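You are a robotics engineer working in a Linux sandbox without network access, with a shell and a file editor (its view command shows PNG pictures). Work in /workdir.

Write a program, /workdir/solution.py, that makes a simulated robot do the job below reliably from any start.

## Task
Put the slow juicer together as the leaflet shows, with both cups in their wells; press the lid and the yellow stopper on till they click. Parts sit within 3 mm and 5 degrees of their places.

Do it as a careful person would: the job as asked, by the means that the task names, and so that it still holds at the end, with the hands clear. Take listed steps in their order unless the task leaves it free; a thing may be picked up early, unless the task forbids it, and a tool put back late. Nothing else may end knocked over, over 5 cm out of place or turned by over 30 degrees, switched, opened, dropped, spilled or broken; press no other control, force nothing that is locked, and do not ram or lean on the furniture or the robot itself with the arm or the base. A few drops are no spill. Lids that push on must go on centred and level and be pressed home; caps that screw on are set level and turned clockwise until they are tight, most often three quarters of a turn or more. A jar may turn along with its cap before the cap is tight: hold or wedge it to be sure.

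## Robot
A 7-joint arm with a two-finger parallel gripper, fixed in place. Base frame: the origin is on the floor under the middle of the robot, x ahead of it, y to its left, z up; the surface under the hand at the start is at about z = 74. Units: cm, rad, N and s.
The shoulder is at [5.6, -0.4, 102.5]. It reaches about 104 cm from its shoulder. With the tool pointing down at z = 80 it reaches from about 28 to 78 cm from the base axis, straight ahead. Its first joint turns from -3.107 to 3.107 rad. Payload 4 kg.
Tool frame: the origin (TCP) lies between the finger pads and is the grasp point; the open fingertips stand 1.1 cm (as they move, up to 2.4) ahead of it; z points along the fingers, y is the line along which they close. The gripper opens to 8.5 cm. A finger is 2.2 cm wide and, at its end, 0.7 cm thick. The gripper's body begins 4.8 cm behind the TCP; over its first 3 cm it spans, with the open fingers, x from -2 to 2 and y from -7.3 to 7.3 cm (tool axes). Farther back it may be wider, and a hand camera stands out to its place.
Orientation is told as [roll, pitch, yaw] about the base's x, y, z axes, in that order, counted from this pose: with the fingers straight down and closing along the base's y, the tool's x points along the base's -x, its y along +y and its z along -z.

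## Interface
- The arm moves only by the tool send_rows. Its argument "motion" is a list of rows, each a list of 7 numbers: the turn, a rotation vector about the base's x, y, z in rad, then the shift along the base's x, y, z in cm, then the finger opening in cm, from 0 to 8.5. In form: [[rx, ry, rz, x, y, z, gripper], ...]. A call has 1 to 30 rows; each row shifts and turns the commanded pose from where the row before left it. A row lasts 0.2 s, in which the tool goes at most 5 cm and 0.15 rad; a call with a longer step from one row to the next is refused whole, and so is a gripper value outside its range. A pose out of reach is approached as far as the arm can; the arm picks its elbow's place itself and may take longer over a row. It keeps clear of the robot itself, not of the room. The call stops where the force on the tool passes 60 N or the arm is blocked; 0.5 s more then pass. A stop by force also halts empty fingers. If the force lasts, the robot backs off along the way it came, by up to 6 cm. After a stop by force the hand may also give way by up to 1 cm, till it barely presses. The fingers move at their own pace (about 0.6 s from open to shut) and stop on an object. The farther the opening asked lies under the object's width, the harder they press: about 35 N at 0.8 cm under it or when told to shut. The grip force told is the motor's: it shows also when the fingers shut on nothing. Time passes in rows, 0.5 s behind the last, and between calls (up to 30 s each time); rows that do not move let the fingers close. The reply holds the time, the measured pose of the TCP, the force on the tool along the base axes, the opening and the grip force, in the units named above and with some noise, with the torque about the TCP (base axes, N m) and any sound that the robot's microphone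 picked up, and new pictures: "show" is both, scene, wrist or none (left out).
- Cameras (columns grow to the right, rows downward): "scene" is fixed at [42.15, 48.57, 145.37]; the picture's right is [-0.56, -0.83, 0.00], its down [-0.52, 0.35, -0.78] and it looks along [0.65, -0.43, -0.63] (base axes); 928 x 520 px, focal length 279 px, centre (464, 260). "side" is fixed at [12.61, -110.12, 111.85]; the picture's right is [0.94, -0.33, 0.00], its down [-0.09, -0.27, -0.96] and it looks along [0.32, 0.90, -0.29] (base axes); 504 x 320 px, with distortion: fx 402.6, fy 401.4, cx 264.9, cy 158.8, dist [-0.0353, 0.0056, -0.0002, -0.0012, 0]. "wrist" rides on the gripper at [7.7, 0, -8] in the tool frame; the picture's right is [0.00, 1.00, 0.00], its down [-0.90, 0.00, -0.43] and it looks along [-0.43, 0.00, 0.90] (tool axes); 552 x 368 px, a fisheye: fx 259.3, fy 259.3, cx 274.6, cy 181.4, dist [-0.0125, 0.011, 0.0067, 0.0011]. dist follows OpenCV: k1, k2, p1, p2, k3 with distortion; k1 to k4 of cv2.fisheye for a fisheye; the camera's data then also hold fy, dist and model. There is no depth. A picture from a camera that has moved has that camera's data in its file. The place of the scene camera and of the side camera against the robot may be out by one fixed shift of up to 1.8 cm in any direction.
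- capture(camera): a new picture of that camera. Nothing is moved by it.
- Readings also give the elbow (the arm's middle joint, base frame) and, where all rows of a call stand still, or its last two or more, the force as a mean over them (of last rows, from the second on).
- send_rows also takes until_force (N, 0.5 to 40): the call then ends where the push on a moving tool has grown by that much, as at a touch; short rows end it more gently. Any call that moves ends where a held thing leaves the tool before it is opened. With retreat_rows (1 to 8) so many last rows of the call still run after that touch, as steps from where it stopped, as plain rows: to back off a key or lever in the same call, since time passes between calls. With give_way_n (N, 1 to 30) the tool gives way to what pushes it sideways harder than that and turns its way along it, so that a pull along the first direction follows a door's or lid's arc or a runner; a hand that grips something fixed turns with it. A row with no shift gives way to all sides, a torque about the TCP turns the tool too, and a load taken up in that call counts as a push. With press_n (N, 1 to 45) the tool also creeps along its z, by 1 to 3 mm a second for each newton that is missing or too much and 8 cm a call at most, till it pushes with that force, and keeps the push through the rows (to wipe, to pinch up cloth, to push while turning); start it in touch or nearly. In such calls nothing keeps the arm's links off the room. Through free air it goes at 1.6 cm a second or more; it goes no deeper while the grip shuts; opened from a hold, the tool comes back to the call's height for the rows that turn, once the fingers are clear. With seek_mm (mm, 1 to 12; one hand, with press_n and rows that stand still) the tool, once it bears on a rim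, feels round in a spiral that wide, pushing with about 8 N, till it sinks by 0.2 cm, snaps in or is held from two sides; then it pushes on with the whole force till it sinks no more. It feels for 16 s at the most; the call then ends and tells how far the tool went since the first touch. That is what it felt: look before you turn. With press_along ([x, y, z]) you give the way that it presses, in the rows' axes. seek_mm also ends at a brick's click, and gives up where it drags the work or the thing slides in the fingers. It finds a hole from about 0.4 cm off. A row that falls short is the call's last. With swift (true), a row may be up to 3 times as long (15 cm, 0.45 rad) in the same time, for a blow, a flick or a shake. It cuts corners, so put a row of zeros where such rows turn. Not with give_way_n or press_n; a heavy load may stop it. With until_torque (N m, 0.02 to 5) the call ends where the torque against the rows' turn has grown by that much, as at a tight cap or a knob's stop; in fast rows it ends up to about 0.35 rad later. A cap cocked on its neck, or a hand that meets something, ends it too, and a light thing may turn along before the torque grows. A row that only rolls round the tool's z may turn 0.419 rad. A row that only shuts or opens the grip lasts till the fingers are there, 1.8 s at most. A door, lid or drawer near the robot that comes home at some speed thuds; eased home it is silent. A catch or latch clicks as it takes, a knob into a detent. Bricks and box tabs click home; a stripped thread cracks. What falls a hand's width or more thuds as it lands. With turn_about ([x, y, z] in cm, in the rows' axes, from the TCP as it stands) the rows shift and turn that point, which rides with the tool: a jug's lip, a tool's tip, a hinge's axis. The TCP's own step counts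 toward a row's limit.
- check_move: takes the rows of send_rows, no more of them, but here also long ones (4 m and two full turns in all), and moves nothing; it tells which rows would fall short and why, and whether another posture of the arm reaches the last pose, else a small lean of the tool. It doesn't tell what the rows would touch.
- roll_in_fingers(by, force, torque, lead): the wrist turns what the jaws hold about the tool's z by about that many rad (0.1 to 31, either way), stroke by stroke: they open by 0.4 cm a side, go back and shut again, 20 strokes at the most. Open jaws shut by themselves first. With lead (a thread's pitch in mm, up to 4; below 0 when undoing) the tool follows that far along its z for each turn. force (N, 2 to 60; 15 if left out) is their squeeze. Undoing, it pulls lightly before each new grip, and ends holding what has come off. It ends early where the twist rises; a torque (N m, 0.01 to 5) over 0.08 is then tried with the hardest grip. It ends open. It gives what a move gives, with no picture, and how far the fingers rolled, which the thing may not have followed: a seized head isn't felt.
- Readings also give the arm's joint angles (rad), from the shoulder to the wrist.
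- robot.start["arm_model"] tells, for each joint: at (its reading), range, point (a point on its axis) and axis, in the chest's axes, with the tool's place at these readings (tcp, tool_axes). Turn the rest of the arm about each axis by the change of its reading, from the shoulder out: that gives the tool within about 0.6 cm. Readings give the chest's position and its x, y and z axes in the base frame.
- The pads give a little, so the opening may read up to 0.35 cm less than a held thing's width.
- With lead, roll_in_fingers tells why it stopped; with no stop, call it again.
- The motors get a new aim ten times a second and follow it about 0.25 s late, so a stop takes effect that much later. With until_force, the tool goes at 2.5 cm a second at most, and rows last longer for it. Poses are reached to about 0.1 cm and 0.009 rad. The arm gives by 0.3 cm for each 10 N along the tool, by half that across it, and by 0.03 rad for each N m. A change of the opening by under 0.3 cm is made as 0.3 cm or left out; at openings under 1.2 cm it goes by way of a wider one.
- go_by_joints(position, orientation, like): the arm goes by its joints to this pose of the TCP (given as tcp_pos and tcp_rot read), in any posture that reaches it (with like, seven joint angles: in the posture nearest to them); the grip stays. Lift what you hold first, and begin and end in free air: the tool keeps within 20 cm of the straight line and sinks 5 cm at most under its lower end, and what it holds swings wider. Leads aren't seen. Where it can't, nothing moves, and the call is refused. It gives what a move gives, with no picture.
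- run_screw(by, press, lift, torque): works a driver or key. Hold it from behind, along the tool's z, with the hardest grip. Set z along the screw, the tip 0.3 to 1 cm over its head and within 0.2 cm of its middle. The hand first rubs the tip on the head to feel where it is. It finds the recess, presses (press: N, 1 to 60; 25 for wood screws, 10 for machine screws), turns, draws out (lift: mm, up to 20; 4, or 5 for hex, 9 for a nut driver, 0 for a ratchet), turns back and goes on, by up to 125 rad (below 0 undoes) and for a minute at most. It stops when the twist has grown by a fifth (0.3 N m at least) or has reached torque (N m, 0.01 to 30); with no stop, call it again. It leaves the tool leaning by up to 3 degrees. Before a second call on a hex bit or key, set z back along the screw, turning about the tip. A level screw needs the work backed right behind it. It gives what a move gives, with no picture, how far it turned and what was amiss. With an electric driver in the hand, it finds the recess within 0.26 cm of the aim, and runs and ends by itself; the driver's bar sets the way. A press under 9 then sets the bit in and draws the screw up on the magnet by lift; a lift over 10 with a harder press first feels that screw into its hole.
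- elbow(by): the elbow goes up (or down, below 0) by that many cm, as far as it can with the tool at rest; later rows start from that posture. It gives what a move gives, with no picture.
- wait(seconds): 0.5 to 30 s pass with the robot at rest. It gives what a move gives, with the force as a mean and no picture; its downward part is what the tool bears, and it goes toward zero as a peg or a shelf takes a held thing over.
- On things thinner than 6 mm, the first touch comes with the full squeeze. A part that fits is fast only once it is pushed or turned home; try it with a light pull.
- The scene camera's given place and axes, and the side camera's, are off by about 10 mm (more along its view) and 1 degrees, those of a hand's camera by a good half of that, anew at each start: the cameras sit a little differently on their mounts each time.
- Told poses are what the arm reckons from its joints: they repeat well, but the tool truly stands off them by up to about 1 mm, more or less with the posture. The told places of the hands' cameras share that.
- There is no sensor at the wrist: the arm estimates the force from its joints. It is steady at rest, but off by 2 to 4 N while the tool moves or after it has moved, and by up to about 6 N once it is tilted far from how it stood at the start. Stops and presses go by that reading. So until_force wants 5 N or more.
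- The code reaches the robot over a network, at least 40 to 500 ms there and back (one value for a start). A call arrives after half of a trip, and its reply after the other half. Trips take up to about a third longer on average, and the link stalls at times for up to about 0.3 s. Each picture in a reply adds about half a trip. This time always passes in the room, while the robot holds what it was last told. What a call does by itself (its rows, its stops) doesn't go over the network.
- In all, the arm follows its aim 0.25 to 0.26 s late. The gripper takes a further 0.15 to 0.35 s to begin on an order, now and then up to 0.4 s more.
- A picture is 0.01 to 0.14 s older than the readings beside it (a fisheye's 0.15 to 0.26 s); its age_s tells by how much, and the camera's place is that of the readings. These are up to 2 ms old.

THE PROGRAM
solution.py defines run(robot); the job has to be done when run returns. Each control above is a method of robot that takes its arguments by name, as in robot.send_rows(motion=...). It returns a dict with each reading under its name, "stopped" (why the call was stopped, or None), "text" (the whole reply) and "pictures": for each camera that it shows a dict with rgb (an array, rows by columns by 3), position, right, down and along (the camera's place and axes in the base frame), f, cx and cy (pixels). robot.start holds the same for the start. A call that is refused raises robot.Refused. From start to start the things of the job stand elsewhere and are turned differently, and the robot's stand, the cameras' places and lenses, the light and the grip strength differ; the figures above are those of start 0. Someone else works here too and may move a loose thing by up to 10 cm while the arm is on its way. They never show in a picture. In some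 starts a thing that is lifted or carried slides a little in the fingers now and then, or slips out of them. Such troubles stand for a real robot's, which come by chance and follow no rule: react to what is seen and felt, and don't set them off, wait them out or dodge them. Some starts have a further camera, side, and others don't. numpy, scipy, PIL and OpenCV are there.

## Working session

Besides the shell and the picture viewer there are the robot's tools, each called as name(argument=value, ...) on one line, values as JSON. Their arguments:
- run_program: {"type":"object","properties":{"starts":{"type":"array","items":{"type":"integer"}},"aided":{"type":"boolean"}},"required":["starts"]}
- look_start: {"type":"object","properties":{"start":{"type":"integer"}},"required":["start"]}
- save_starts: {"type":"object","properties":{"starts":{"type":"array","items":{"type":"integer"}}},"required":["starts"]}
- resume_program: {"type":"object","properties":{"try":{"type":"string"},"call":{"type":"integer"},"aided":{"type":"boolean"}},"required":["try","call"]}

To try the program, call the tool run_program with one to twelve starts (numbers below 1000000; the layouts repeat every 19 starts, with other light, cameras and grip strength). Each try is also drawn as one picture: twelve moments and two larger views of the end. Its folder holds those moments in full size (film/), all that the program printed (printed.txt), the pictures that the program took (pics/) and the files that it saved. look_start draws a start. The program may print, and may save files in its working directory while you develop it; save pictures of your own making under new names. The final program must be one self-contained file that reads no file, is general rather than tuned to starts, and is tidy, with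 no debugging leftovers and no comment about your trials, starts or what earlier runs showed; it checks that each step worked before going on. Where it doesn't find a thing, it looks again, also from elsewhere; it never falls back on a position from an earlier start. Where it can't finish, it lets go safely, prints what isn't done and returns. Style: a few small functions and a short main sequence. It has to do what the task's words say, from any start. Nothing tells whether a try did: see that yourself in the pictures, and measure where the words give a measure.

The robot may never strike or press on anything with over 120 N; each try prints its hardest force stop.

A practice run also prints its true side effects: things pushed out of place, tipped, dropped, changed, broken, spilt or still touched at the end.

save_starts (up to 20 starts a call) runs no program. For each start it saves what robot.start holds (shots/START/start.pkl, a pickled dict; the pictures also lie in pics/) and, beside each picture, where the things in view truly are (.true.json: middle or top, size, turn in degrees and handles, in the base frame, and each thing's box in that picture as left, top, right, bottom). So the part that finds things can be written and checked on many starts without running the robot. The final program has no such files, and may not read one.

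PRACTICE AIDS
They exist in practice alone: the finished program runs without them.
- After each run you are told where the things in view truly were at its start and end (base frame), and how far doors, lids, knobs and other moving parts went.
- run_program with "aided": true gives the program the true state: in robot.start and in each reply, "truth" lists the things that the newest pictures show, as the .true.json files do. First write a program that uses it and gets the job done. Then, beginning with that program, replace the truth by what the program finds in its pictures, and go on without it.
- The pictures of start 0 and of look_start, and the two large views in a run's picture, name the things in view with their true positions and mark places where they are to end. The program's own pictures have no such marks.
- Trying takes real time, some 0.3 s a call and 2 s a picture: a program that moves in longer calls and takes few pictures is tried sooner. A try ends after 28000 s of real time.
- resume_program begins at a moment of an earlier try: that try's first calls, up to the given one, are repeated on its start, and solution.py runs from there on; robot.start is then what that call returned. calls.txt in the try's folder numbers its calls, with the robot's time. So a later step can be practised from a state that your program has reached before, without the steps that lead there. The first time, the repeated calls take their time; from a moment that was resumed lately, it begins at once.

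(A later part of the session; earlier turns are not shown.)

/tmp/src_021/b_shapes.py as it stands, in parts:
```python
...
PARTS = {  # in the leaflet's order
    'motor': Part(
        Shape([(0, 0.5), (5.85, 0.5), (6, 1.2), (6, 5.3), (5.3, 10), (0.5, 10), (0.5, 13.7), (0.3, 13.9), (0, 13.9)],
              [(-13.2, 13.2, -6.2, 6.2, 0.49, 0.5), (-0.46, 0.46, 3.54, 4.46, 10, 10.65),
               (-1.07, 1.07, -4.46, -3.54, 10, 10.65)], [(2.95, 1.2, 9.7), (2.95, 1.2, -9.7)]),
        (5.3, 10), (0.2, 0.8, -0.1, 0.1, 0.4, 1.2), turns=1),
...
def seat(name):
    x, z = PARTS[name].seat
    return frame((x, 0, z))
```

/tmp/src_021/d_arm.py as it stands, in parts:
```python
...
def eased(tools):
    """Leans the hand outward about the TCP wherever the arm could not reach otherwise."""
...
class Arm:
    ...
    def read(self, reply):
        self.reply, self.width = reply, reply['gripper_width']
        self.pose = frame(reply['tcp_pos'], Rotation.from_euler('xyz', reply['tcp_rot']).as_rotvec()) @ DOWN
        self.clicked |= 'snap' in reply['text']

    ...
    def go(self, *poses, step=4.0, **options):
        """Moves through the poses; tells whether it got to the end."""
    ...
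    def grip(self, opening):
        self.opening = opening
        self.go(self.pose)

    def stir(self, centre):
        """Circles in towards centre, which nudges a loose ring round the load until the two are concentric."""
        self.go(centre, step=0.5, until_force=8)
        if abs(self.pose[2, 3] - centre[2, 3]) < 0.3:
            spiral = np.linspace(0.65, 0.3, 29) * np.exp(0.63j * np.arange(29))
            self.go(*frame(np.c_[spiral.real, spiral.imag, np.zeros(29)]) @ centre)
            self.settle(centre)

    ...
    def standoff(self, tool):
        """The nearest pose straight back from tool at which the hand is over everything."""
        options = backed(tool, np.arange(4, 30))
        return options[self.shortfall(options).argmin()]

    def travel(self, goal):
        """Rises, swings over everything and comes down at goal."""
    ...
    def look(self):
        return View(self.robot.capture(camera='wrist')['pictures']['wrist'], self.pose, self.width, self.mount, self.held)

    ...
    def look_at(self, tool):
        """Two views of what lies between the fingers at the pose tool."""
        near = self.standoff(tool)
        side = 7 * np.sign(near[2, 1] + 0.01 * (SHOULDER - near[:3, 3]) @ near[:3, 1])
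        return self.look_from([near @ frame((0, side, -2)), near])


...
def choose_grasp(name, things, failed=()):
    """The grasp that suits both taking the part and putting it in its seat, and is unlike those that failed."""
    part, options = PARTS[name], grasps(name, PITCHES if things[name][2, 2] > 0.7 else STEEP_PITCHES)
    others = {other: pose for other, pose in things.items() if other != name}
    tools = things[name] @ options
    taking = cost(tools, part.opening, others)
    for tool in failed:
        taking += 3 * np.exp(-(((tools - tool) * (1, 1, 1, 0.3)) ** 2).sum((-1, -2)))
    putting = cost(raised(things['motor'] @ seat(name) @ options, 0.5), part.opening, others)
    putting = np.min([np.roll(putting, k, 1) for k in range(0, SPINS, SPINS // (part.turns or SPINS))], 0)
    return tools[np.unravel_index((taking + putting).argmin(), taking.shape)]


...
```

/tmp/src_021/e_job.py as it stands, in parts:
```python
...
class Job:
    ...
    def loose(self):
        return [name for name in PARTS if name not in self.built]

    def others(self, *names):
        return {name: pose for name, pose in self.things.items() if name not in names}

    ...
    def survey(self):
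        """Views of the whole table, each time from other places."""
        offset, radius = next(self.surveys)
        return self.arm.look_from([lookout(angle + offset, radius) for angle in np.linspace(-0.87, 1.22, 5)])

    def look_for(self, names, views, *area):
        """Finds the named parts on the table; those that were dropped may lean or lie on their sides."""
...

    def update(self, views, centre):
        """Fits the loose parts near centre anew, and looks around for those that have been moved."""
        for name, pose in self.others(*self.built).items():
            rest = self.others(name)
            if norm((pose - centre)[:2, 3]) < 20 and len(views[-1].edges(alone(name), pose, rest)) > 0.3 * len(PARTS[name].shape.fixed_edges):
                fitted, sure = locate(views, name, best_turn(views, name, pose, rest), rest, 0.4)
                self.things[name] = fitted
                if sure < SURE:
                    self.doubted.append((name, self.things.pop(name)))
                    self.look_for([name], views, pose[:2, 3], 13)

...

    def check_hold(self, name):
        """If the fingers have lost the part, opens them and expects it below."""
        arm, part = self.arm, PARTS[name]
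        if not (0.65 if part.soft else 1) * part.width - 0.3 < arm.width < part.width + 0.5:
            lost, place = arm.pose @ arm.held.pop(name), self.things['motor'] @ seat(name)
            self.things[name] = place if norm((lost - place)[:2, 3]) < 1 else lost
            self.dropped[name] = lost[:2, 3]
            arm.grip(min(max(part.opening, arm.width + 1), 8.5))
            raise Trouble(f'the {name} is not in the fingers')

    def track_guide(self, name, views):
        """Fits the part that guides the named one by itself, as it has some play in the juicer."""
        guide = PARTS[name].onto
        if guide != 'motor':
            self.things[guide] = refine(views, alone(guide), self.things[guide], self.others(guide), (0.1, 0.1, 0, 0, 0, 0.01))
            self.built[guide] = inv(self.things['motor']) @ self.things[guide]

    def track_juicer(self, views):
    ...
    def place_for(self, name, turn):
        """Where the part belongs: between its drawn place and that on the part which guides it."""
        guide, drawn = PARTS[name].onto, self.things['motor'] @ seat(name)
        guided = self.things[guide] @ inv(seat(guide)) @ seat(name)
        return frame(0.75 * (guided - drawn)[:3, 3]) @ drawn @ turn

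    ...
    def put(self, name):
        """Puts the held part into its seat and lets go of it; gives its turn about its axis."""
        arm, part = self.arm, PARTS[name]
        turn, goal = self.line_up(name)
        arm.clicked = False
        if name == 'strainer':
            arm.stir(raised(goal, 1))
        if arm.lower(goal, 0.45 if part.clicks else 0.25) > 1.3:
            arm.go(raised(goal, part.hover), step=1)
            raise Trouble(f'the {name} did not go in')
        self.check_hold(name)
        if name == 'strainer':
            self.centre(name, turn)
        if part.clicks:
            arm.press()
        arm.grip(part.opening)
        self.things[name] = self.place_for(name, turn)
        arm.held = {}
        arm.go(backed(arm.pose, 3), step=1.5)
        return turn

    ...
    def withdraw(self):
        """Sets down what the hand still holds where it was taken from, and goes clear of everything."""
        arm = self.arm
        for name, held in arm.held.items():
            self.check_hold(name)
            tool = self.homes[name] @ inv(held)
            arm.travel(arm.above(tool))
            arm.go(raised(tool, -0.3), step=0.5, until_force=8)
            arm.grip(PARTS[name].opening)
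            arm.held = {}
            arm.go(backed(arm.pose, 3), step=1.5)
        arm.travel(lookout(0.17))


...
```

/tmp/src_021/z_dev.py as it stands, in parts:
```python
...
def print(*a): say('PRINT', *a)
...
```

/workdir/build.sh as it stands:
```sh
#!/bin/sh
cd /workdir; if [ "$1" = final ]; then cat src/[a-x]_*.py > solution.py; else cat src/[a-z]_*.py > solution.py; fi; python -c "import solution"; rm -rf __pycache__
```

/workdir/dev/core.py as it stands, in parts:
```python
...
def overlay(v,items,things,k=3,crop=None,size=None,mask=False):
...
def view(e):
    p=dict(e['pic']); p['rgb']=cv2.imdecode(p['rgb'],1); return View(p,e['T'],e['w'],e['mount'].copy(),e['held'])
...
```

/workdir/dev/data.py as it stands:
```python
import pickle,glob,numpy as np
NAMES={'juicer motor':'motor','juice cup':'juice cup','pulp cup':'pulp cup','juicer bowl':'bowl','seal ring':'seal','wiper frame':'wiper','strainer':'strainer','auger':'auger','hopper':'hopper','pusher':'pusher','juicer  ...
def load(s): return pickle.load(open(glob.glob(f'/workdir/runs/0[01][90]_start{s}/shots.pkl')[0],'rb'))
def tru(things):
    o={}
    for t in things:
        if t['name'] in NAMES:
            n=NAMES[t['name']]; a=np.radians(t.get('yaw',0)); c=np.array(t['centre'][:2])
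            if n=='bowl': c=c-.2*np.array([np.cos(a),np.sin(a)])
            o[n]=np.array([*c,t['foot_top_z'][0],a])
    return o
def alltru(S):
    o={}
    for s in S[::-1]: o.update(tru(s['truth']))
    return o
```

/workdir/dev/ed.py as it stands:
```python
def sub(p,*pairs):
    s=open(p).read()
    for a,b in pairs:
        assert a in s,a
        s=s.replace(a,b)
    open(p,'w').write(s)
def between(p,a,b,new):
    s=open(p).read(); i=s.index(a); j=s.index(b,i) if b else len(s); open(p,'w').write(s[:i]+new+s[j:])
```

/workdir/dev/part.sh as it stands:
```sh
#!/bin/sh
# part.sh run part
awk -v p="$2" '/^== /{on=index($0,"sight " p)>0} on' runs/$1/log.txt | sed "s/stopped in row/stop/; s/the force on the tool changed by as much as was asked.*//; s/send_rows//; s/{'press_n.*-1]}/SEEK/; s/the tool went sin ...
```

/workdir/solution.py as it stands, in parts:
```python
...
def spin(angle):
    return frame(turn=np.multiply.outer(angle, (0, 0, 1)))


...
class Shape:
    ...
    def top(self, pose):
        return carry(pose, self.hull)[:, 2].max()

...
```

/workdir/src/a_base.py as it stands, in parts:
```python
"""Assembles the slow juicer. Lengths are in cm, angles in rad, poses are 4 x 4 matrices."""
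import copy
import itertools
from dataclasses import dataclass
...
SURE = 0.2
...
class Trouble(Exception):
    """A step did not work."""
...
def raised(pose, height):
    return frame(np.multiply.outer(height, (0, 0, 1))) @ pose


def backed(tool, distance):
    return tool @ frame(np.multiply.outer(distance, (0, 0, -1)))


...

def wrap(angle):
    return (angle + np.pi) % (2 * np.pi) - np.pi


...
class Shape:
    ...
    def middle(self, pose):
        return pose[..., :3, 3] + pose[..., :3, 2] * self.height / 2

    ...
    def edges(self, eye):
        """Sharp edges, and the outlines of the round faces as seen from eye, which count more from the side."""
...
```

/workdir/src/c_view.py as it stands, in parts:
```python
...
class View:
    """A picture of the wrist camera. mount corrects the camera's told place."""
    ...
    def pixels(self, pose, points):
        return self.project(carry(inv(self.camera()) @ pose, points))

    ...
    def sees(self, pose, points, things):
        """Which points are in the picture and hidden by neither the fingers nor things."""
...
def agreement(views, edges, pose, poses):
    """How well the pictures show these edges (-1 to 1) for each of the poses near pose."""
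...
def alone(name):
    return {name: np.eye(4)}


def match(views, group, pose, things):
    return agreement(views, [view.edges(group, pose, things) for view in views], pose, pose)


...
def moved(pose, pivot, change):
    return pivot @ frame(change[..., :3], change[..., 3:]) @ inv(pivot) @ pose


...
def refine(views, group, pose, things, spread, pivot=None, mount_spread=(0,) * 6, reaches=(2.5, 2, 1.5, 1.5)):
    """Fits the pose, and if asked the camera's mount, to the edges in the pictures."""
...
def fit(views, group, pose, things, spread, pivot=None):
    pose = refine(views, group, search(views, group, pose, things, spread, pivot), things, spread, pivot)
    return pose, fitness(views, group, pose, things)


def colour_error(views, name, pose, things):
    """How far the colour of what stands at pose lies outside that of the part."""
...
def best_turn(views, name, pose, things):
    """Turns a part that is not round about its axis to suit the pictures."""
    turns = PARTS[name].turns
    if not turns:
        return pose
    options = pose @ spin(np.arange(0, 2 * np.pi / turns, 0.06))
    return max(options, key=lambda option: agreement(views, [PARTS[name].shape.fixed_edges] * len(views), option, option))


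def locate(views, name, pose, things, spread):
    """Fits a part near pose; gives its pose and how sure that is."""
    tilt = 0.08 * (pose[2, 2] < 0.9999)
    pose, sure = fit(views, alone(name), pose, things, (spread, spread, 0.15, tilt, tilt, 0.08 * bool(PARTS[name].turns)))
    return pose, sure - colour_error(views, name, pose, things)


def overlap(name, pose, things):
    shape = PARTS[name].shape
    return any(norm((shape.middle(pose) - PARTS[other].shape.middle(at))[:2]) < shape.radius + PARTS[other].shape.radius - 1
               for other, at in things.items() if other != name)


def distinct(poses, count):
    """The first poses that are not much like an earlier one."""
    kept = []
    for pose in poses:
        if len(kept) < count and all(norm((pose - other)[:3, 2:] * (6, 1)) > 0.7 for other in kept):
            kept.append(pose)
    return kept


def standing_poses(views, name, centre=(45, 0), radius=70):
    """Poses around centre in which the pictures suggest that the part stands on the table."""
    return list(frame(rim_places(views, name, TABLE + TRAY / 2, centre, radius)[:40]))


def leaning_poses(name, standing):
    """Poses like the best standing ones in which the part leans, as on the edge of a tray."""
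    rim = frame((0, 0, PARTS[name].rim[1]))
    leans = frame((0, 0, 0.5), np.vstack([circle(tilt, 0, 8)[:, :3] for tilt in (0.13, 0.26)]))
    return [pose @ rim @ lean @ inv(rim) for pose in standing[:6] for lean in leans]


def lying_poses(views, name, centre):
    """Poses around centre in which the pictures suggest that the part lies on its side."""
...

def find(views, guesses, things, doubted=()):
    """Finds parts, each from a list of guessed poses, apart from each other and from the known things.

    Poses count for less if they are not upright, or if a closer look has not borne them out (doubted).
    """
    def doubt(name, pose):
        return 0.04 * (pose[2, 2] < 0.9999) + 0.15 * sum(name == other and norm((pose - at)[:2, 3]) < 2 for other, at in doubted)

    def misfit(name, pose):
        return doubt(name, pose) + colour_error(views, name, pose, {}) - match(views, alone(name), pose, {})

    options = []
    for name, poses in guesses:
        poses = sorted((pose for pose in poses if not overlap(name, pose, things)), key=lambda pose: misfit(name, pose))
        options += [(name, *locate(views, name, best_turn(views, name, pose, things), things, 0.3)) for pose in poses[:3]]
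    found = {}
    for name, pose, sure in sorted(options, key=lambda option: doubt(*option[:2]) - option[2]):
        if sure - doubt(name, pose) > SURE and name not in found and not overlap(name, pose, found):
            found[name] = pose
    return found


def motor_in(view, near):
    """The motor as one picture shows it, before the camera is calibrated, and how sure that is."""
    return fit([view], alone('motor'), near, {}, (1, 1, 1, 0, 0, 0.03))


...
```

```bash
cd /workdir; cp /tmp/src_021/c_view.py src/c_view.py; cat > /tmp/e.py <<'E'
exec(open('/workdir/dev/ed.py').read())
sub('src/a_base.py',("import copy\n",""))
sub('src/c_view.py',
("""def overlap(name, pose, things):
    return any(PARTS[other].shape.radius + PARTS[name].shape.radius - 1 > norm((pose - at)[:2, 3])
               for other, at in things.items() if other != name)
""","""def overlap(name, pose, things):
    shape = PARTS[name].shape
    return any(norm((shape.middle(pose) - PARTS[other].shape.middle(at))[:2]) < shape.radius + PARTS[other].shape.radius - 1
               for other, at in things.items() if other != name)


def distinct(poses, count):
    \"\"\"The first poses that are not much like an earlier one.\"\"\"
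    kept = []
    for pose in poses:
        if len(kept) < count and all(norm((pose - other)[:3, 2:] * (6, 1)) > 0.7 for other in kept):
            kept.append(pose)
    return kept
"""))
between('src/c_view.py','def find(views','def motor_in','''def find(views, guesses, things, doubted=()):
    """Finds parts, each from a list of guessed poses, apart from each other and from the known things.

    Upright poses are preferred, and those count for less that a closer look has not borne out (doubted).
    """
    def doubt(name, pose):
        return 0.15 * sum(name == other and norm((pose - at)[:2, 3]) < 2 for other, at in doubted)

    def misfit(name, pose):
        return doubt(name, pose) + colour_error(views, name, pose, {}) - match(views, alone(name), pose, {})

    options = []
    for name, poses in guesses:
        free = [pose for pose in poses if not overlap(name, pose, things)]
        for guess in distinct(sorted(free, key=lambda pose: misfit(name, pose)), 3):
            pose, sure = locate(views, name, best_turn(views, name, guess, things), things, 0.3)
            options.append((sure - doubt(name, pose), name, pose))
    found = {}
    for sure, name, pose in sorted(options, key=lambda option: 0.08 * tilted(option[2]) - option[0]):
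        if sure > SURE + 0.04 * tilted(pose) and name not in found and not overlap(name, pose, found):
            found[name] = pose
    return found


''')
sub('src/c_view.py',("    tilt = 0.08 * (pose[2, 2] < 0.9999)\n","    tilt = 0.08 * tilted(pose)\n"))
sub('src/a_base.py',("def wrap(angle):","def tilted(pose):\n    return pose[2, 2] < 0.9999\n\n\ndef wrap(angle):"))
sub('src/d_arm.py',
("""    return tools[np.unravel_index((taking + putting).argmin(), taking.shape)]
""","""    best = np.unravel_index((taking + putting).argmin(), taking.shape)
    return tools[best], taking[best] < 18
"""),
('''"""The grasp that suits both taking the part and putting it in its seat, and is unlike those that failed."""''',
 '''"""The grasp that suits both taking the part and seating it, unlike those that failed, and whether it has room."""'''))
between('src/e_job.py','    def update(self','    def check_hold','''    def doubt(self, name):
        self.doubted.append((name, self.things.pop(name)))

    def update(self, views, wanted):
        """Fits the wanted part and its neighbours anew, and looks around for those that have been moved."""
        centre = self.things[wanted]
        for name, pose in self.others(*self.built).items():
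            rest = self.others(name)
            shown = len(views[-1].edges(alone(name), pose, rest)) > 0.3 * len(PARTS[name].shape.fixed_edges)
            if name == wanted or shown and norm((pose - centre)[:2, 3]) < 20:
                self.things[name], sure = locate(views, name, best_turn(views, name, pose, rest), rest, 0.4)
                if sure < SURE:
                    self.doubt(name)
                    self.look_for([name], views, pose[:2, 3], 13)

    def sight(self, name):
        """Looks at a part from close by, until it stands where it was thought to; gives the grasp for it."""
        for _ in range(4):
            if name not in self.things:
                self.look_for([other for other in self.loose() if other not in self.things], self.survey())
            if name not in self.things:
                break
            thought = self.things[name]
            self.update(self.arm.look_at(eased(choose_grasp(name, self.things, self.failed)[0])), name)
            if name in self.things and norm((self.things[name] - thought)[:3, 3]) < 1.5:
                grasp, room = choose_grasp(name, self.things, self.failed)
                if room:
                    return grasp
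                self.doubt(name)
                raise Trouble(f'there is no room to take the {name}')
        raise Trouble(f'the {name} was not found')

    def pick(self, name, leeway):
        arm = self.arm
        arm.opening = PARTS[name].opening
        grasp = self.sight(name)
        arm.travel(arm.standoff(grasp))
        arrived = any(arm.go(grasp, step=0.5, until_force=8) or norm((arm.pose - grasp)[:3, 3]) < 0.3 for _ in range(2))
        sure = fit([arm.look()], alone(name), self.things[name], self.others(name), (0.15, 0.15, 0.15, 0, 0, 0.02))[1]
        if not arrived or sure < 0.15 / leeway:
            self.failed.append(grasp)
            arm.go(backed(arm.pose, 3), step=1.5)
            raise Trouble(f'the {name} is not between the fingers')
        arm.grip(0)
        self.homes.setdefault(name, self.things[name])
        arm.held = {name: inv(arm.pose) @ self.things.pop(name)}
        self.check_hold(name)
        arm.go(eased(raised(arm.pose, 3)), step=1.5)
        self.check_hold(name)

''')
E
python /tmp/e.py; grep -n "choose_grasp" src/*; ./build.sh
```

```text
src/d_arm.py:225:def choose_grasp(name, things, failed=()):
src/e_job.py:90:            self.update(self.arm.look_at(eased(choose_grasp(name, self.things, self.failed)[0])), name)
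src/e_job.py:92:                grasp, room = choose_grasp(name, self.things, self.failed)
```

```bash
cd /workdir; cat > /tmp/t4.py <<'E'
exec(open('/workdir/dev/core.py').read())
C=pickle.load(open('/tmp/fallen.pkl','rb')); import sys
good=0
for k,(d,name,caps,t) in enumerate(C):
    if k%2!=int(sys.argv[1]) or t['centre'][2]<70 or t['centre'][2]>90: continue
    if d.startswith('019') and t['tilt']<5 and name not in('auger','pusher','stopper','seal'): continue
    V=[view(c) for c in caps]; things=dict(caps[0]['things']); lost=things.pop(name)
    st=standing_poses(V,name,lost[:2,3],13)
    f=find(V,[(name,st),(name,leaning_poses(name,st)),(name,lying_poses(V,name,lost[:2,3]))],things,[(name,lost)])
    if name not in f: print(d,name,'not found',t['tilt'],norm(lost[:2,3]-t['centre'][:2]).round(1)); continue
    e=norm(PARTS[name].shape.middle(f[name])-t['centre']); tilt=np.degrees(np.arccos(min(1,f[name][2,2])))
    if e>.5 or abs(tilt-t['tilt'])>5: print(d,name,'err %.2f tilt %.0f/%d'%(e,tilt,t['tilt']))
    else: good+=1
print('good',good)
E
(OMP_NUM_THREADS=1 python /tmp/t4.py 0 > /tmp/o0 & OMP_NUM_THREADS=1 python /tmp/t4.py 1 >/tmp/o1; wait; cat /tmp/o0 /tmp/o1)
```

```text
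020_start68 stopper err 0.08 tilt 94/88
020_start70 juice cup err 0.58 tilt 91/88
good 31
020_start72 pusher not found 83 19.5
021_start68 pusher err 22.23 tilt 91/0
good 31
```

```bash
cd /workdir; sed -i 's/name == other and norm((pose - at)\[:2, 3\]) < 2/name == other and norm((pose - at)[:3, 3]) < 2/' src/c_view.py; cat > /tmp/t5.py <<'E'
exec(open('/workdir/dev/core.py').read())
C=pickle.load(open('/tmp/fallen.pkl','rb'))
for d,name,caps,t in C:
    if (d,name)!=('021_start68','pusher'): continue
    V=[view(c) for c in caps]; things=dict(caps[0]['things']); lost=things.pop(name)
    st=standing_poses(V,name,lost[:2,3],13)
    ims=[]
    for g in (st,lying_poses(V,name,lost[:2,3])):
        f=find(V,[(name,g)],things,[(name,lost)])
        print(f[name][:3,3],locate(V,name,f[name],things,.1)[1]); ims.append(overlay(V[1],f,things,k=1))
    cv2.imwrite('/tmp/a.png',np.hstack(ims)[...,::-1])
E
OMP_NUM_THREADS=1 python /tmp/t5.py
```

```text
[ 32.95 -41.69  74.43] 0.37501424972908354
[ 46.93 -29.01  76.07] 0.3026280632498645
```

View /tmp/a.png

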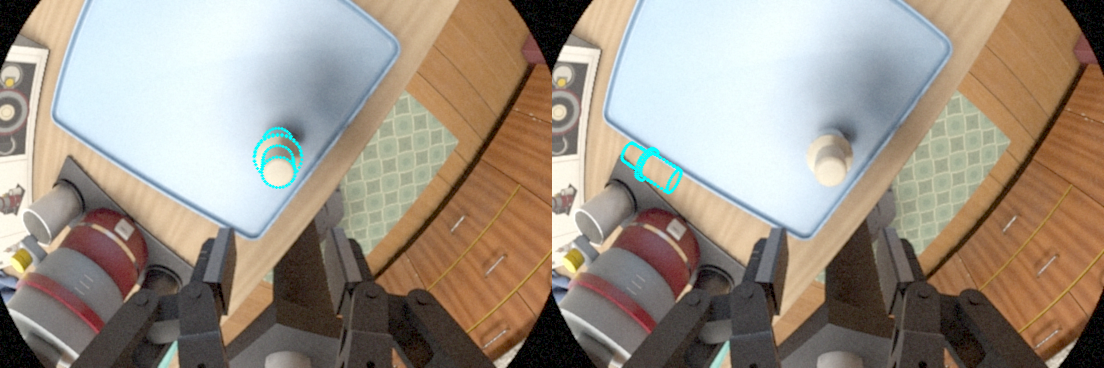

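```bash
cd /workdir; cat > /tmp/e.py <<'E'
exec(open('/workdir/dev/ed.py').read())
between('src/c_view.py','def locate(','def overlap','''def locate(views, name, pose, things, spread):
    """Fits a part near pose; gives its pose and how sure that is. Any long edge looks a little like a lying part."""
    tilt, turn = 0.08 * tilted(pose), 0.08 * bool(PARTS[name].turns)
    pose, sure = fit(views, alone(name), pose, things, (spread, spread, 0.15, tilt, tilt, turn))
    return pose, sure - colour_error(views, name, pose, things) - 0.1 * (1 - pose[2, 2])


''')
sub('src/c_view.py',("0.08 * tilted(option[2])","0.06 * tilted(option[2])"),("if sure > SURE + 0.04 * tilted(pose) and name","if sure > SURE and name"))
sub('src/d_arm.py',('''    def stir(self''','''    def holds(self, name):
        part = PARTS[name]
        return (0.65 if part.soft else 1) * part.width - 0.3 < self.width < part.width + 0.5

    def let_go(self, name):
        self.held = {}
        self.grip(min(max(PARTS[name].opening, self.width + 1), 8.5))

    def stir(self'''))
between('src/e_job.py','    def pick(self','    def track_guide','''    def pick(self, name, leeway):
        arm = self.arm
        arm.opening = PARTS[name].opening
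        grasp, pose = self.sight(name), self.things[name]
        arm.travel(arm.standoff(grasp))
        arrived = any(arm.go(grasp, step=0.5, until_force=8) or norm((arm.pose - grasp)[:3, 3]) < 0.3 for _ in range(2))
        _, sure = fit([arm.look()], alone(name), pose, self.others(name), (0.15, 0.15, 0.15, 0, 0, 0.02))
        if arrived and sure > 0.15 / leeway:
            arm.grip(0)
        if not arm.holds(name):
            self.failed.append(grasp)
            if tilted(pose):
                self.doubt(name)
            if not arm.opening:
                self.dropped.setdefault(name, pose[:2, 3])
                arm.let_go(name)
            arm.go(backed(arm.pose, 3), step=1.5)
            raise Trouble(f'the {name} is not between the fingers')
        self.homes.setdefault(name, pose)
        arm.held = {name: inv(arm.pose) @ self.things.pop(name)}
        arm.go(eased(raised(arm.pose, 3)), step=1.5)
        self.check_hold(name)

    def check_hold(self, name):
        """If the fingers have lost the part, opens them and expects it below."""
        arm = self.arm
        if not arm.holds(name):
            lost, place = arm.pose @ arm.held[name], self.things['motor'] @ seat(name)
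            self.things[name] = place if norm((lost - place)[:2, 3]) < 1 else lost
            self.dropped[name] = lost[:2, 3]
            arm.let_go(name)
            raise Trouble(f'the {name} is not in the fingers')

''')
sub('src/e_job.py',("""        arm.grip(part.opening)
        self.things[name] = self.place_for(name, turn)
        arm.held = {}
""","""        arm.let_go(name)
        self.things[name] = self.place_for(name, turn)
"""),("""            arm.grip(PARTS[name].opening)
            arm.held = {}
""","""            arm.let_go(name)
"""),("grasp, pose = self.sight(name), self.things[name]","grasp = self.sight(name)\n        pose = self.things[name]"))
E
python /tmp/e.py; ./build.sh; (OMP_NUM_THREADS=1 python /tmp/t4.py 0 > /tmp/o0 & OMP_NUM_THREADS=1 python /tmp/t4.py 1 >/tmp/o1; wait; cat /tmp/o0 /tmp/o1)
```

```text
020_start68 stopper err 0.08 tilt 94/88
good 32
020_start72 pusher not found 83 19.5
good 32
```

```bash
cd /workdir; ./build.sh final; awk 'length>120{print FILENAME":"FNR": "$0}' src/[a-x]*.py; python -m pyflakes solution.py 2>&1 | head; for w in $(grep -oP '^\s*def \K\w+' solution.py | sort -u); do c=$(grep -cw $w solution.py); [ $c -lt 2 ] && echo unused $w; done
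```

```text
src/c_view.py:189:     rgb = np.vstack([view.at(view.rgb, view.pixels(pose, part.shape.skin[view.sees(pose, part.shape.skin, {**things, name: pose})]))
src/c_view.py:224:     return max(options, key=lambda option: agreement(views, [PARTS[name].shape.fixed_edges] * len(views), option, option))
src/c_view.py:236:     return any(norm((shape.middle(pose) - PARTS[other].shape.middle(at))[:2]) < shape.radius + PARTS[other].shape.radius - 1
src/c_view.py:305:     sightings = [pose for view in views for pose in find([view], [('motor', standing_poses([view], 'motor'))], {}).values()]
src/c_view.py:327:         motor = refine(views, alone('motor'), motor, {}, (0.5, 0.5, 0.3, 0, 0, 0.02), mount_spread=[0.5] * 3 + [0.01] * 3)
src/d_arm.py:177:         return View(self.robot.capture(camera='wrist')['pictures']['wrist'], self.pose, self.width, self.mount, self.held)
src/d_arm.py:224:             near = np.nonzero((abs(cloud[..., 0] - pose[0, 3]) < shape.size + 2.5) & (abs(cloud[..., 1] - pose[1, 3]) < shape.size + 2.5)
src/e_job.py:137:             self.things[guide] = refine(views, alone(guide), self.things[guide], self.others(guide), (0.1, 0.1, 0, 0, 0, 0.01))
python3.13: No module named pyflakes
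unused run
```

```bash
cd /workdir; cat > /tmp/e.py <<'E'
exec(open('/workdir/dev/ed.py').read())
sub('src/c_view.py',
("""    part = PARTS[name]
    rgb = np.vstack([view.at(view.rgb, view.pixels(pose, part.shape.skin[view.sees(pose, part.shape.skin, {**things, name: pose})]))
                     / view.brightness for view in views])
""","""    part, skin = PARTS[name], PARTS[name].shape.skin
    rgb = np.vstack([view.at(view.rgb, view.pixels(pose, skin[view.sees(pose, skin, {**things, name: pose})]))
                     / view.brightness for view in views])
"""),
("""    turns = PARTS[name].turns
    if not turns:
        return pose
    options = pose @ spin(np.arange(0, 2 * np.pi / turns, 0.06))
    return max(options, key=lambda option: agreement(views, [PARTS[name].shape.fixed_edges] * len(views), option, option))
""","""    turns, edges = PARTS[name].turns, [PARTS[name].shape.fixed_edges] * len(views)
    if not turns:
        return pose
    options = pose @ spin(np.arange(0, 2 * np.pi / turns, 0.06))
    return max(options, key=lambda option: agreement(views, edges, option, option))
"""),
("""    shape = PARTS[name].shape
    return any(norm((shape.middle(pose) - PARTS[other].shape.middle(at))[:2]) < shape.radius + PARTS[other].shape.radius - 1
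               for other, at in things.items() if other != name)
""","""    own, others = PARTS[name].shape, [(PARTS[other].shape, at) for other, at in things.items() if other != name]
    return any(norm((own.middle(pose) - shape.middle(at))[:2]) < own.radius + shape.radius - 1 for shape, at in others)
"""),
("""    sightings = [pose for view in views for pose in find([view], [('motor', standing_poses([view], 'motor'))], {}).values()]
""","""    sightings = [pose for view in views
                 for pose in find([view], [('motor', standing_poses([view], 'motor'))], {}).values()]
"""),
("""        motor = refine(views, alone('motor'), motor, {}, (0.5, 0.5, 0.3, 0, 0, 0.02), mount_spread=[0.5] * 3 + [0.01] * 3)
""","""        motor = refine(views, alone('motor'), motor, {}, (0.5, 0.5, 0.3, 0, 0, 0.02),
                       mount_spread=(0.5, 0.5, 0.5, 0.01, 0.01, 0.01))
"""))
sub('src/d_arm.py',
("""        return View(self.robot.capture(camera='wrist')['pictures']['wrist'], self.pose, self.width, self.mount, self.held)
""","""        picture = self.robot.capture(camera='wrist')['pictures']['wrist']
        return View(picture, self.pose, self.width, self.mount, self.held)
"""),
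("""            near = np.nonzero((abs(cloud[..., 0] - pose[0, 3]) < shape.size + 2.5) & (abs(cloud[..., 1] - pose[1, 3]) < shape.size + 2.5)
                              & (cloud[..., 2] < shape.top(pose) + 2.5))
""","""            beside = np.maximum(abs(cloud[..., 0] - pose[0, 3]), abs(cloud[..., 1] - pose[1, 3])) - shape.size
            near = np.nonzero((beside < 2.5) & (cloud[..., 2] < shape.top(pose) + 2.5))
"""))
sub('src/e_job.py',
("""        guide = PARTS[name].onto
        if guide != 'motor':
            self.things[guide] = refine(views, alone(guide), self.things[guide], self.others(guide), (0.1, 0.1, 0, 0, 0, 0.01))
            self.built[guide] = inv(self.things['motor']) @ self.things[guide]
""","""        guide = PARTS[name].onto
        if guide != 'motor':
            pose = refine(views, alone(guide), self.things[guide], self.others(guide), (0.1, 0.1, 0, 0, 0, 0.01))
            self.things[guide], self.built[guide] = pose, inv(self.things['motor']) @ pose
"""))
E
python /tmp/e.py; ./build.sh; cat dev/fault2.py >> solution.py; python -c "import solution"; awk 'length>120{print FILENAME":"FNR": "$0}' src/[a-x]*.py; cat dev/brief.sh
```

```text
#!/bin/sh
for d in runs/$1_*; do echo "## $d $(tail -1 $d/log.txt | cut -c1-60) seeks $(grep -c press_n $d/log.txt)"; grep "PRINT\|Error\|TRUTH\|missing \[\|left the" $d/log.txt | cut -c1-200; done
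```

run_program(starts=[69,72,76,71], aided=true)

```text
start 69: the program ran to its end; ended at 929 s after 403 calls; force stops 0; side effects: none; picture: runs/022_start69/film.png
truly, at the start (base frame, cm): juicer motor middle [53.5, 37.7, 80.9], turned 22.0 degrees; juice cup middle [74.9, -7.3, 78.4], turned -46.0 degrees; pulp cup middle [15.9, 52.4, 78.4], turned -45.0 degrees; juicer bowl middle [35.5, 61.8, 77.4], turned -45.0 degrees; seal ring middle [67.5, 12.6, 74.9], turned -46.0 degrees; wiper frame middle [30.4, 43.7, 77.3], turned -81.0 degrees; strainer middle [80.8, 20.9, 77.8], turned -127.0 degrees; auger middle [73.7, 6.1, 78.1], turned -46.0 degrees; hopper middle [24.0, 57.0, 76.2], turned -45.0 degrees; pusher middle [66.9, 0.9, 78.5], turned -46.0 degrees; juicer lid middle [86.8, 8.4, 78.3], turned -46.0 degrees; spout stopper middle [61.4, 6.7, 75.4], turned -46.0 degrees
truly, at the end (base frame, cm): juicer motor middle [53.5, 37.7, 80.9], turned 22.0 degrees; juice cup middle [62.4, 41.3, 78.8], turned -5.0 degrees; pulp cup middle [44.5, 34.1, 78.8], turned -59.0 degrees; juicer bowl middle [53.7, 37.9, 87.0], turned 22.0 degrees; seal ring middle [53.5, 37.8, 85.8], turned -24.0 degrees; wiper frame middle [53.4, 37.8, 88.2], turned -65.0 degrees; strainer middle [53.5, 37.8, 88.7], turned -87.0 degrees; auger middle [53.4, 37.7, 89.0], turned -10.0 degrees; hopper middle [53.5, 37.9, 97.3], turned -23.0 degrees; pusher middle [53.5, 37.8, 97.0], turned 178.0 degrees; juicer lid middle [53.5, 37.8, 93.0], turned -18.0 degrees; spout stopper middle [60.8, 40.7, 87.6], turned -22.0 degrees; blue draining tray middle [76.6, 7.5, 74.6], turned -46.0 degrees

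start 72: the program ran to its end; ended at 826 s after 366 calls; force stops 0; side effects: none; picture: runs/022_start72/film.png
truly, at the start (base frame, cm): juicer motor middle [53.1, 28.5, 80.9], turned 62.0 degrees; juice cup middle [70.1, -9.3, 78.4], turned -46.0 degrees; pulp cup middle [10.7, 60.1, 78.0], turned -82.0 degrees; juicer bowl middle [31.9, 58.3, 77.4], turned -45.0 degrees; seal ring middle [62.6, 10.6, 74.9], turned -46.0 degrees; wiper frame middle [29.3, 42.5, 77.3], turned -45.0 degrees; strainer middle [71.4, 15.7, 77.8], turned -158.0 degrees; auger middle [68.9, 4.1, 78.1], turned -46.0 degrees; hopper middle [20.5, 53.5, 76.2], turned -45.0 degrees; pusher middle [62.1, -1.1, 78.5], turned -46.0 degrees; juicer lid middle [82.0, 6.4, 78.3], turned -46.0 degrees; spout stopper middle [56.5, 4.6, 75.4], turned -46.0 degrees; teal draining tray middle [27.2, 50.3, 74.6], turned -45.0 degrees
truly, at the end (base frame, cm): juicer motor middle [53.1, 28.5, 80.9], turned 62.0 degrees; juice cup middle [57.6, 37.0, 78.8], turned 6.0 degrees; pulp cup middle [48.5, 20.0, 78.8], turned -147.0 degrees; juicer bowl middle [53.2, 28.7, 87.0], turned 62.0 degrees; seal ring middle [53.0, 28.5, 85.8], turned 103.0 degrees; wiper frame middle [53.2, 28.5, 88.2], turned -118.0 degrees; strainer middle [53.1, 28.5, 88.7], turned -125.0 degrees; auger middle [53.1, 28.5, 89.0], turned 17.0 degrees; hopper middle [53.1, 28.5, 97.3], turned -20.0 degrees; pusher middle [53.0, 28.5, 97.0], turned 145.0 degrees; juicer lid middle [53.1, 28.5, 93.0], turned -21.0 degrees; spout stopper middle [56.8, 35.5, 87.6], turned 7.0 degrees; blue draining tray middle [71.7, 5.5, 74.6], turned -46.0 degrees

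start 76: the program ran to its end; ended at 590 s after 282 calls; force stops 0; side effects: none; picture: runs/022_start76/film.png
truly, at the start (base frame, cm): juicer motor middle [49.9, -23.8, 80.9], turned 45.0 degrees; juice cup middle [31.7, -64.7, 78.4], turned -87.0 degrees; pulp cup middle [40.6, 26.9, 78.0], turned -128.0 degrees; juicer bowl middle [53.8, 8.6, 77.4], turned -90.0 degrees; seal ring middle [39.3, -44.9, 74.9], turned -87.0 degrees; wiper frame middle [40.8, -0.7, 77.3], turned -90.0 degrees; strainer middle [51.3, -45.4, 77.8], turned 69.0 degrees; auger middle [39.7, -53.8, 78.1], turned -87.0 degrees; hopper middle [42.3, 13.3, 76.2], turned -90.0 degrees; pusher middle [31.2, -53.2, 78.5], turned -87.0 degrees; juicer lid middle [51.0, -60.8, 78.3], turned -87.0 degrees; spout stopper middle [30.8, -45.2, 75.4], turned -87.0 degrees; juicer leaflet middle [76.8, -27.8, 87.3], turned -93.0 degrees; blue draining tray middle [42.7, -54.7, 74.6], turned -87.0 degrees
truly, at the end (base frame, cm): juicer motor middle [49.8, -23.8, 80.9], turned 46.0 degrees; juice cup middle [56.6, -16.9, 78.8], turned -8.0 degrees; pulp cup middle [43.0, -30.7, 78.8], turned -161.0 degrees; juicer bowl middle [49.9, -23.6, 87.0], turned 45.0 degrees; seal ring middle [39.3, -44.9, 74.9], turned -87.0 degrees; wiper frame middle [40.8, -0.7, 77.3], turned -90.0 degrees; strainer middle [51.3, -45.4, 77.8], turned 69.0 degrees; auger middle [39.7, -53.9, 78.1], turned -87.0 degrees; hopper middle [42.3, 13.3, 76.2], turned -90.0 degrees; pusher middle [30.4, -54.5, 78.5], turned -98.0 degrees; juicer lid middle [51.0, -60.8, 78.3], turned -87.0 degrees; spout stopper middle [55.9, -17.4, 76.2], turned -134.0 degrees; teal draining tray middle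 [44.8, 6.3, 74.6], turned -90.0 degrees

start 71: the program ran to its end; ended at 720 s after 378 calls; force stops 0; side effects: none; picture: runs/022_start71/film.png
truly, at the start (base frame, cm): juicer motor middle [58.3, 13.9, 80.9], turned 46.0 degrees; juice cup middle [74.9, -16.6, 78.4], turned -51.0 degrees; pulp cup middle [19.6, 39.7, 78.4], turned -36.0 degrees; juicer bowl middle [37.6, 52.0, 77.4], turned -36.0 degrees; seal ring middle [69.1, 3.9, 74.9], turned -51.0 degrees; wiper frame middle [37.4, 36.0, 77.3], turned -36.0 degrees; strainer middle [80.7, 9.5, 77.8], turned -51.0 degrees; auger middle [74.8, -3.1, 78.1], turned -51.0 degrees; hopper middle [27.0, 45.5, 76.2], turned -36.0 degrees; pusher middle [67.6, -7.7, 78.5], turned -51.0 degrees; juicer lid middle [88.1, -2.0, 78.3], turned -51.0 degrees; spout stopper middle [62.6, -1.5, 75.4], turned -51.0 degrees; teal draining tray middle [34.1, 43.4, 74.6], turned -36.0 degrees
truly, at the end (base frame, cm): juicer motor middle [58.3, 13.9, 80.9], turned 46.0 degrees; juice cup middle [65.2, 20.8, 78.8], turned -100.0 degrees; pulp cup middle [51.5, 7.0, 78.8], turned -96.0 degrees; juicer bowl middle [58.5, 14.0, 87.0], turned 45.0 degrees; seal ring middle [58.3, 13.9, 85.8], turned -104.0 degrees; wiper frame middle [58.4, 13.9, 88.2], turned -41.0 degrees; strainer middle [58.4, 13.8, 88.7], turned -38.0 degrees; auger middle [58.3, 13.9, 89.0], turned -38.0 degrees; hopper middle [58.4, 13.7, 97.3], turned -155.0 degrees; pusher middle [58.3, 13.8, 97.0], turned 146.0 degrees; juicer lid middle [58.4, 13.8, 93.0], turned -36.0 degrees; spout stopper middle [63.9, 19.5, 87.6], turned 5.0 degrees
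```

```bash
cd /workdir; dev/brief.sh 022; grep -h FAULT runs/022*/log.txt; dev/part.sh 022_start76 stopper | head -70
```

```text
## runs/022_start69 end calls 403 t 929.20 real 876.38 cpu 188.97 seeks 1
PRINT Trouble: the pulp cup is not in the fingers.
PRINT Trouble: the juice cup is not between the fingers.
PRINT Trouble: the juice cup is not in the fingers.
PRINT Trouble: the stopper is not in the fingers.
PRINT Trouble: the auger is not in the fingers.
PRINT Trouble: the pusher is not in the fingers.
PRINT The juicer is put together.
## runs/022_start71 end calls 378 t 720.40 real 772.72 cpu 180.12 seeks 0
PRINT Trouble: the juice cup is not in the fingers.
PRINT Trouble: the stopper is not in the fingers.
PRINT Trouble: the auger is not in the fingers.
PRINT Trouble: the pusher is not in the fingers.
PRINT The juicer is put together.
## runs/022_start72 end calls 366 t 825.80 real 798.58 cpu 168.63 seeks 0
PRINT Trouble: the pulp cup is not in the fingers.
PRINT Trouble: the bowl is not between the fingers.
PRINT Trouble: the pusher is not in the fingers.
PRINT Trouble: the arm was stopped on its way: out of reach.
PRINT The juicer is put together.
## runs/022_start76 end calls 282 t 589.60 real 598.87 cpu 122.07 seeks 1
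PRINT Trouble: the stopper is not in the fingers.
PRINT Trouble: the stopper is not between the fingers.
PRINT Trouble: the stopper did not click.
PRINT Trouble: the stopper did not click.
PRINT Trouble: the stopper was not found.
PRINT Trouble: the stopper was not found.
PRINT Trouble: the stopper was not found.
PRINT Not in place: stopper, seal, wiper, strainer, auger, lid, hopper, pusher.
FAULT topple pulp cup
FAULT topple juice cup
FAULT topple stopper
FAULT topple auger
FAULT topple pusher
FAULT topple juice cup
FAULT topple stopper
FAULT topple auger
FAULT topple pusher
FAULT topple pulp cup
FAULT topple pusher
FAULT topple stopper
== #100 sight stopper err [-0.03 -0.02 -0.12] tilt 0/0
   #102 234s  {uf: 8} [ 30.77 -45.23  77.08] F [ 0.7 -0.3  0.3] w 4.00
      sure stopper 0.54
picked w 1.92
FAULT topple stopper
   #106 240s  {uf: 10} [ 30.77 -45.5   80.23] F [-2.3  0.   1. ] w 1.92 stop 7: 
PRINT Trouble: the stopper is not in the fingers.
find ['pusher'] -> 1 err [ 0.   -0.05 -0.06] tilt 0/0
find ['stopper', 'stopper', 'stopper'] -> 1 err [-0.06  0.09 -0.13] tilt 91/90
== #118 sight stopper err [0.06 0.1  0.03] tilt 92/90
   #120 271s  {uf: 8} [ 27.89 -45.4   78.35] F [-1.4  0.3 -0.3] w 4.00 stop 25: 
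   #121 272s  {uf: 8} [ 27.88 -45.47  78.33] F [-1.2  0.   1.1] w 4.00 stop 2: 
      sure stopper 0.54
PRINT Trouble: the stopper is not between the fingers.
find ['stopper', 'stopper', 'stopper'] -> 1 err [-0.11 -0.11 -0.3 ] tilt 90/90
== #138 sight stopper err [0.02 0.05 0.06] tilt 88/90
   #140 318s  {uf: 8} [ 29.67 -41.06  78.06] F [-0.9  2.1  0.7] w 4.00
   #141 319s  {uf: 8} [ 29.47 -41.65  77.32] F [-1.1  0.9 -1.1] w 4.00
      sure stopper 0.35
picked w 1.89
  #147 in hand w 1.80 [-1.73 -0.09  1.23 -0.    0.2   0.04] err [ 0.   -0.07 -1.48] tilt 12/178
      motor err [ 0.01 -0.02  0.02] tilt 0/0 goal [ 55.94 -17.28  91.78]
   #149 344s elbow  [ 54.83 -18.78  96.91] F [-1.7  0.8 -0.6] w 1.80 out of reach, approached as far as the arm can: row 1
  #150 in hand w 1.80 [-0.3   0.06  0.19  0.    0.03 -0.02] err [-0.18 -0.22 -1.79] tilt 2/166
      motor err [ 0.03 -0.03  0.02] tilt 0/0 goal [ 54.81 -18.58  92.1 ]
  #152 in hand w 1.80 [ 0.06 -0.08 -0.02 -0.    0.01  0.  ] err [-0.25 -0.1  -1.7 ] tilt 0/164
      motor err [ 0.03 -0.02  0.03] tilt 0/0 goal [ 54.82 -18.65  92.06]
   #156 352s  {uf: 6} [ 54.8  -18.65  91.7 ] F [-0.7  0.3  0.4] w 1.80
      lowered, left -0.36 err [-0.23 -0.06 -1.68] tilt 0/164
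  #177 seat [ 0.4   0.15 -1.74] [0.14 0.   0.  ] err [-9.81  9.26 10.8 ] tilt 8/180 true err [-10.2    8.99  12.6 ] tilt 0/180
PRINT Trouble: the stopper did not click.
find ['stopper', 'stopper', 'stopper'] -> 1 err [-0.12  0.19  0.39] tilt 0/180
== #185 sight stopper err [0.03 0.01 0.29] tilt 0/180
   #187 394s  {uf: 8} [ 65.77 -27.21  77.7 ] F [-3.7 -0.2  5.8] w 4.08
      sure stopper 0.41
picked w 1.84
  #192 in hand w 1.84 [-0.54  0.02  0.36 -0.03  0.17  0.01] err [-0.02 -0.04 -0.06] tilt 10/179
      motor err [0.04 0.01 0.04] tilt 0/0 goal [ 56.11 -17.82  90.14]
  #194 in hand w 1.84 [ 0.04  0.02 -0.02  0.01 -0.02 -0.  ] err [-0.13 -0.08 -0.05] tilt 2/170
      motor err [0.05 0.   0.07] tilt 0/0 goal [ 56.05 -17.81  90.16]
   #197 407s  {uf: 6} [ 56.09 -17.8   91.17] F [ 0.5  1.9 -0.2] w 1.84 stop 6: 
   #198 408s  {uf: 6} [ 56.08 -17.9   91.15] F [-0.5  1.1  1.4] w 1.84 stop 4: 
   #199 425s  SEEK [ 55.6  -17.75  91.  ] F [-0.5 -5.   7.3] w 1.84  [-0.53, 0.09, -0.07]
      lowered, left 0.84 err [-0.16 -0.15 -0.04] tilt 1/176
  #217 seat [-0.56  0.19 -1.48] [0.16 0.   0.  ] err [-0.88 -1.17  9.92] tilt 9/180 true err [-0.5  -0.72 11.4 ] tilt 0/180
PRINT Trouble: the stopper did not click.
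find ['stopper', 'stopper', 'stopper'] -> 1 err [ -2.33 -11.06  -1.02] tilt 0/180
find ['stopper', 'stopper', 'stopper'] -> 0
   #235 479s elbow  [ 34.77  41.16 111.99] F [-1.8 -1.4 -0.4] w 4.05 out of reach, approached as far as the arm can: row 1
find ['stopper', 'stopper', 'stopper'] -> 1 err [-50.96  59.55  -0.98] tilt 0/180
   #238 489s elbow  [11.97 42.15 89.14] F [1.5 0.1 0.2] w 4.05 out of reach, approached as far as the arm can: row 1
find ['stopper', 'stopper', 'stopper'] -> 0
find ['stopper', 'stopper', 'stopper'] -> 1 err [-41.97  -4.85  -0.94] tilt 0/180
   #255 530s elbow  [ 21.17 -21.49  89.29] F [1.  0.2 0.2] w 4.05 out of reach, approached as far as the arm can: row 1
   #258 534s elbow  [ 14.67 -24.01  87.15] F [ 0.6  1.3 -3.4] w 4.05 out of reach, approached as far as the arm can: row 1
find ['stopper', 'stopper', 'stopper'] -> 0
PRINT Trouble: the stopper was not found.
find ['stopper', 'stopper', 'stopper'] -> 0
PRINT Trouble: the stopper was not found.
   #280 580s elbow  [ 34.8   41.09 111.99] F [-0.8  0.3 -2.4] w 4.05 out of reach, approached as far as the arm can: row 1
find ['stopper', 'stopper', 'stopper'] -> 0
PRINT Trouble: the stopper was not found.
PRINT Not in place: stopper, seal, wiper, strainer, auger, lid, hopper, pusher.
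end calls 282 t 589.60 real 598.87 cpu 122.07
```

```bash
cd /workdir; ./build.sh final; wc -l solution.py; grep -n "say(\|pickle\|open(\|truth\|FAULT" solution.py; cp solution.py /tmp/final_v2.py; cp -r src /tmp/src_023; md5sum solution.py
```

```text
1130 solution.py
50d5917842fbd5c6c66e933b6a1bc19f  solution.py
```

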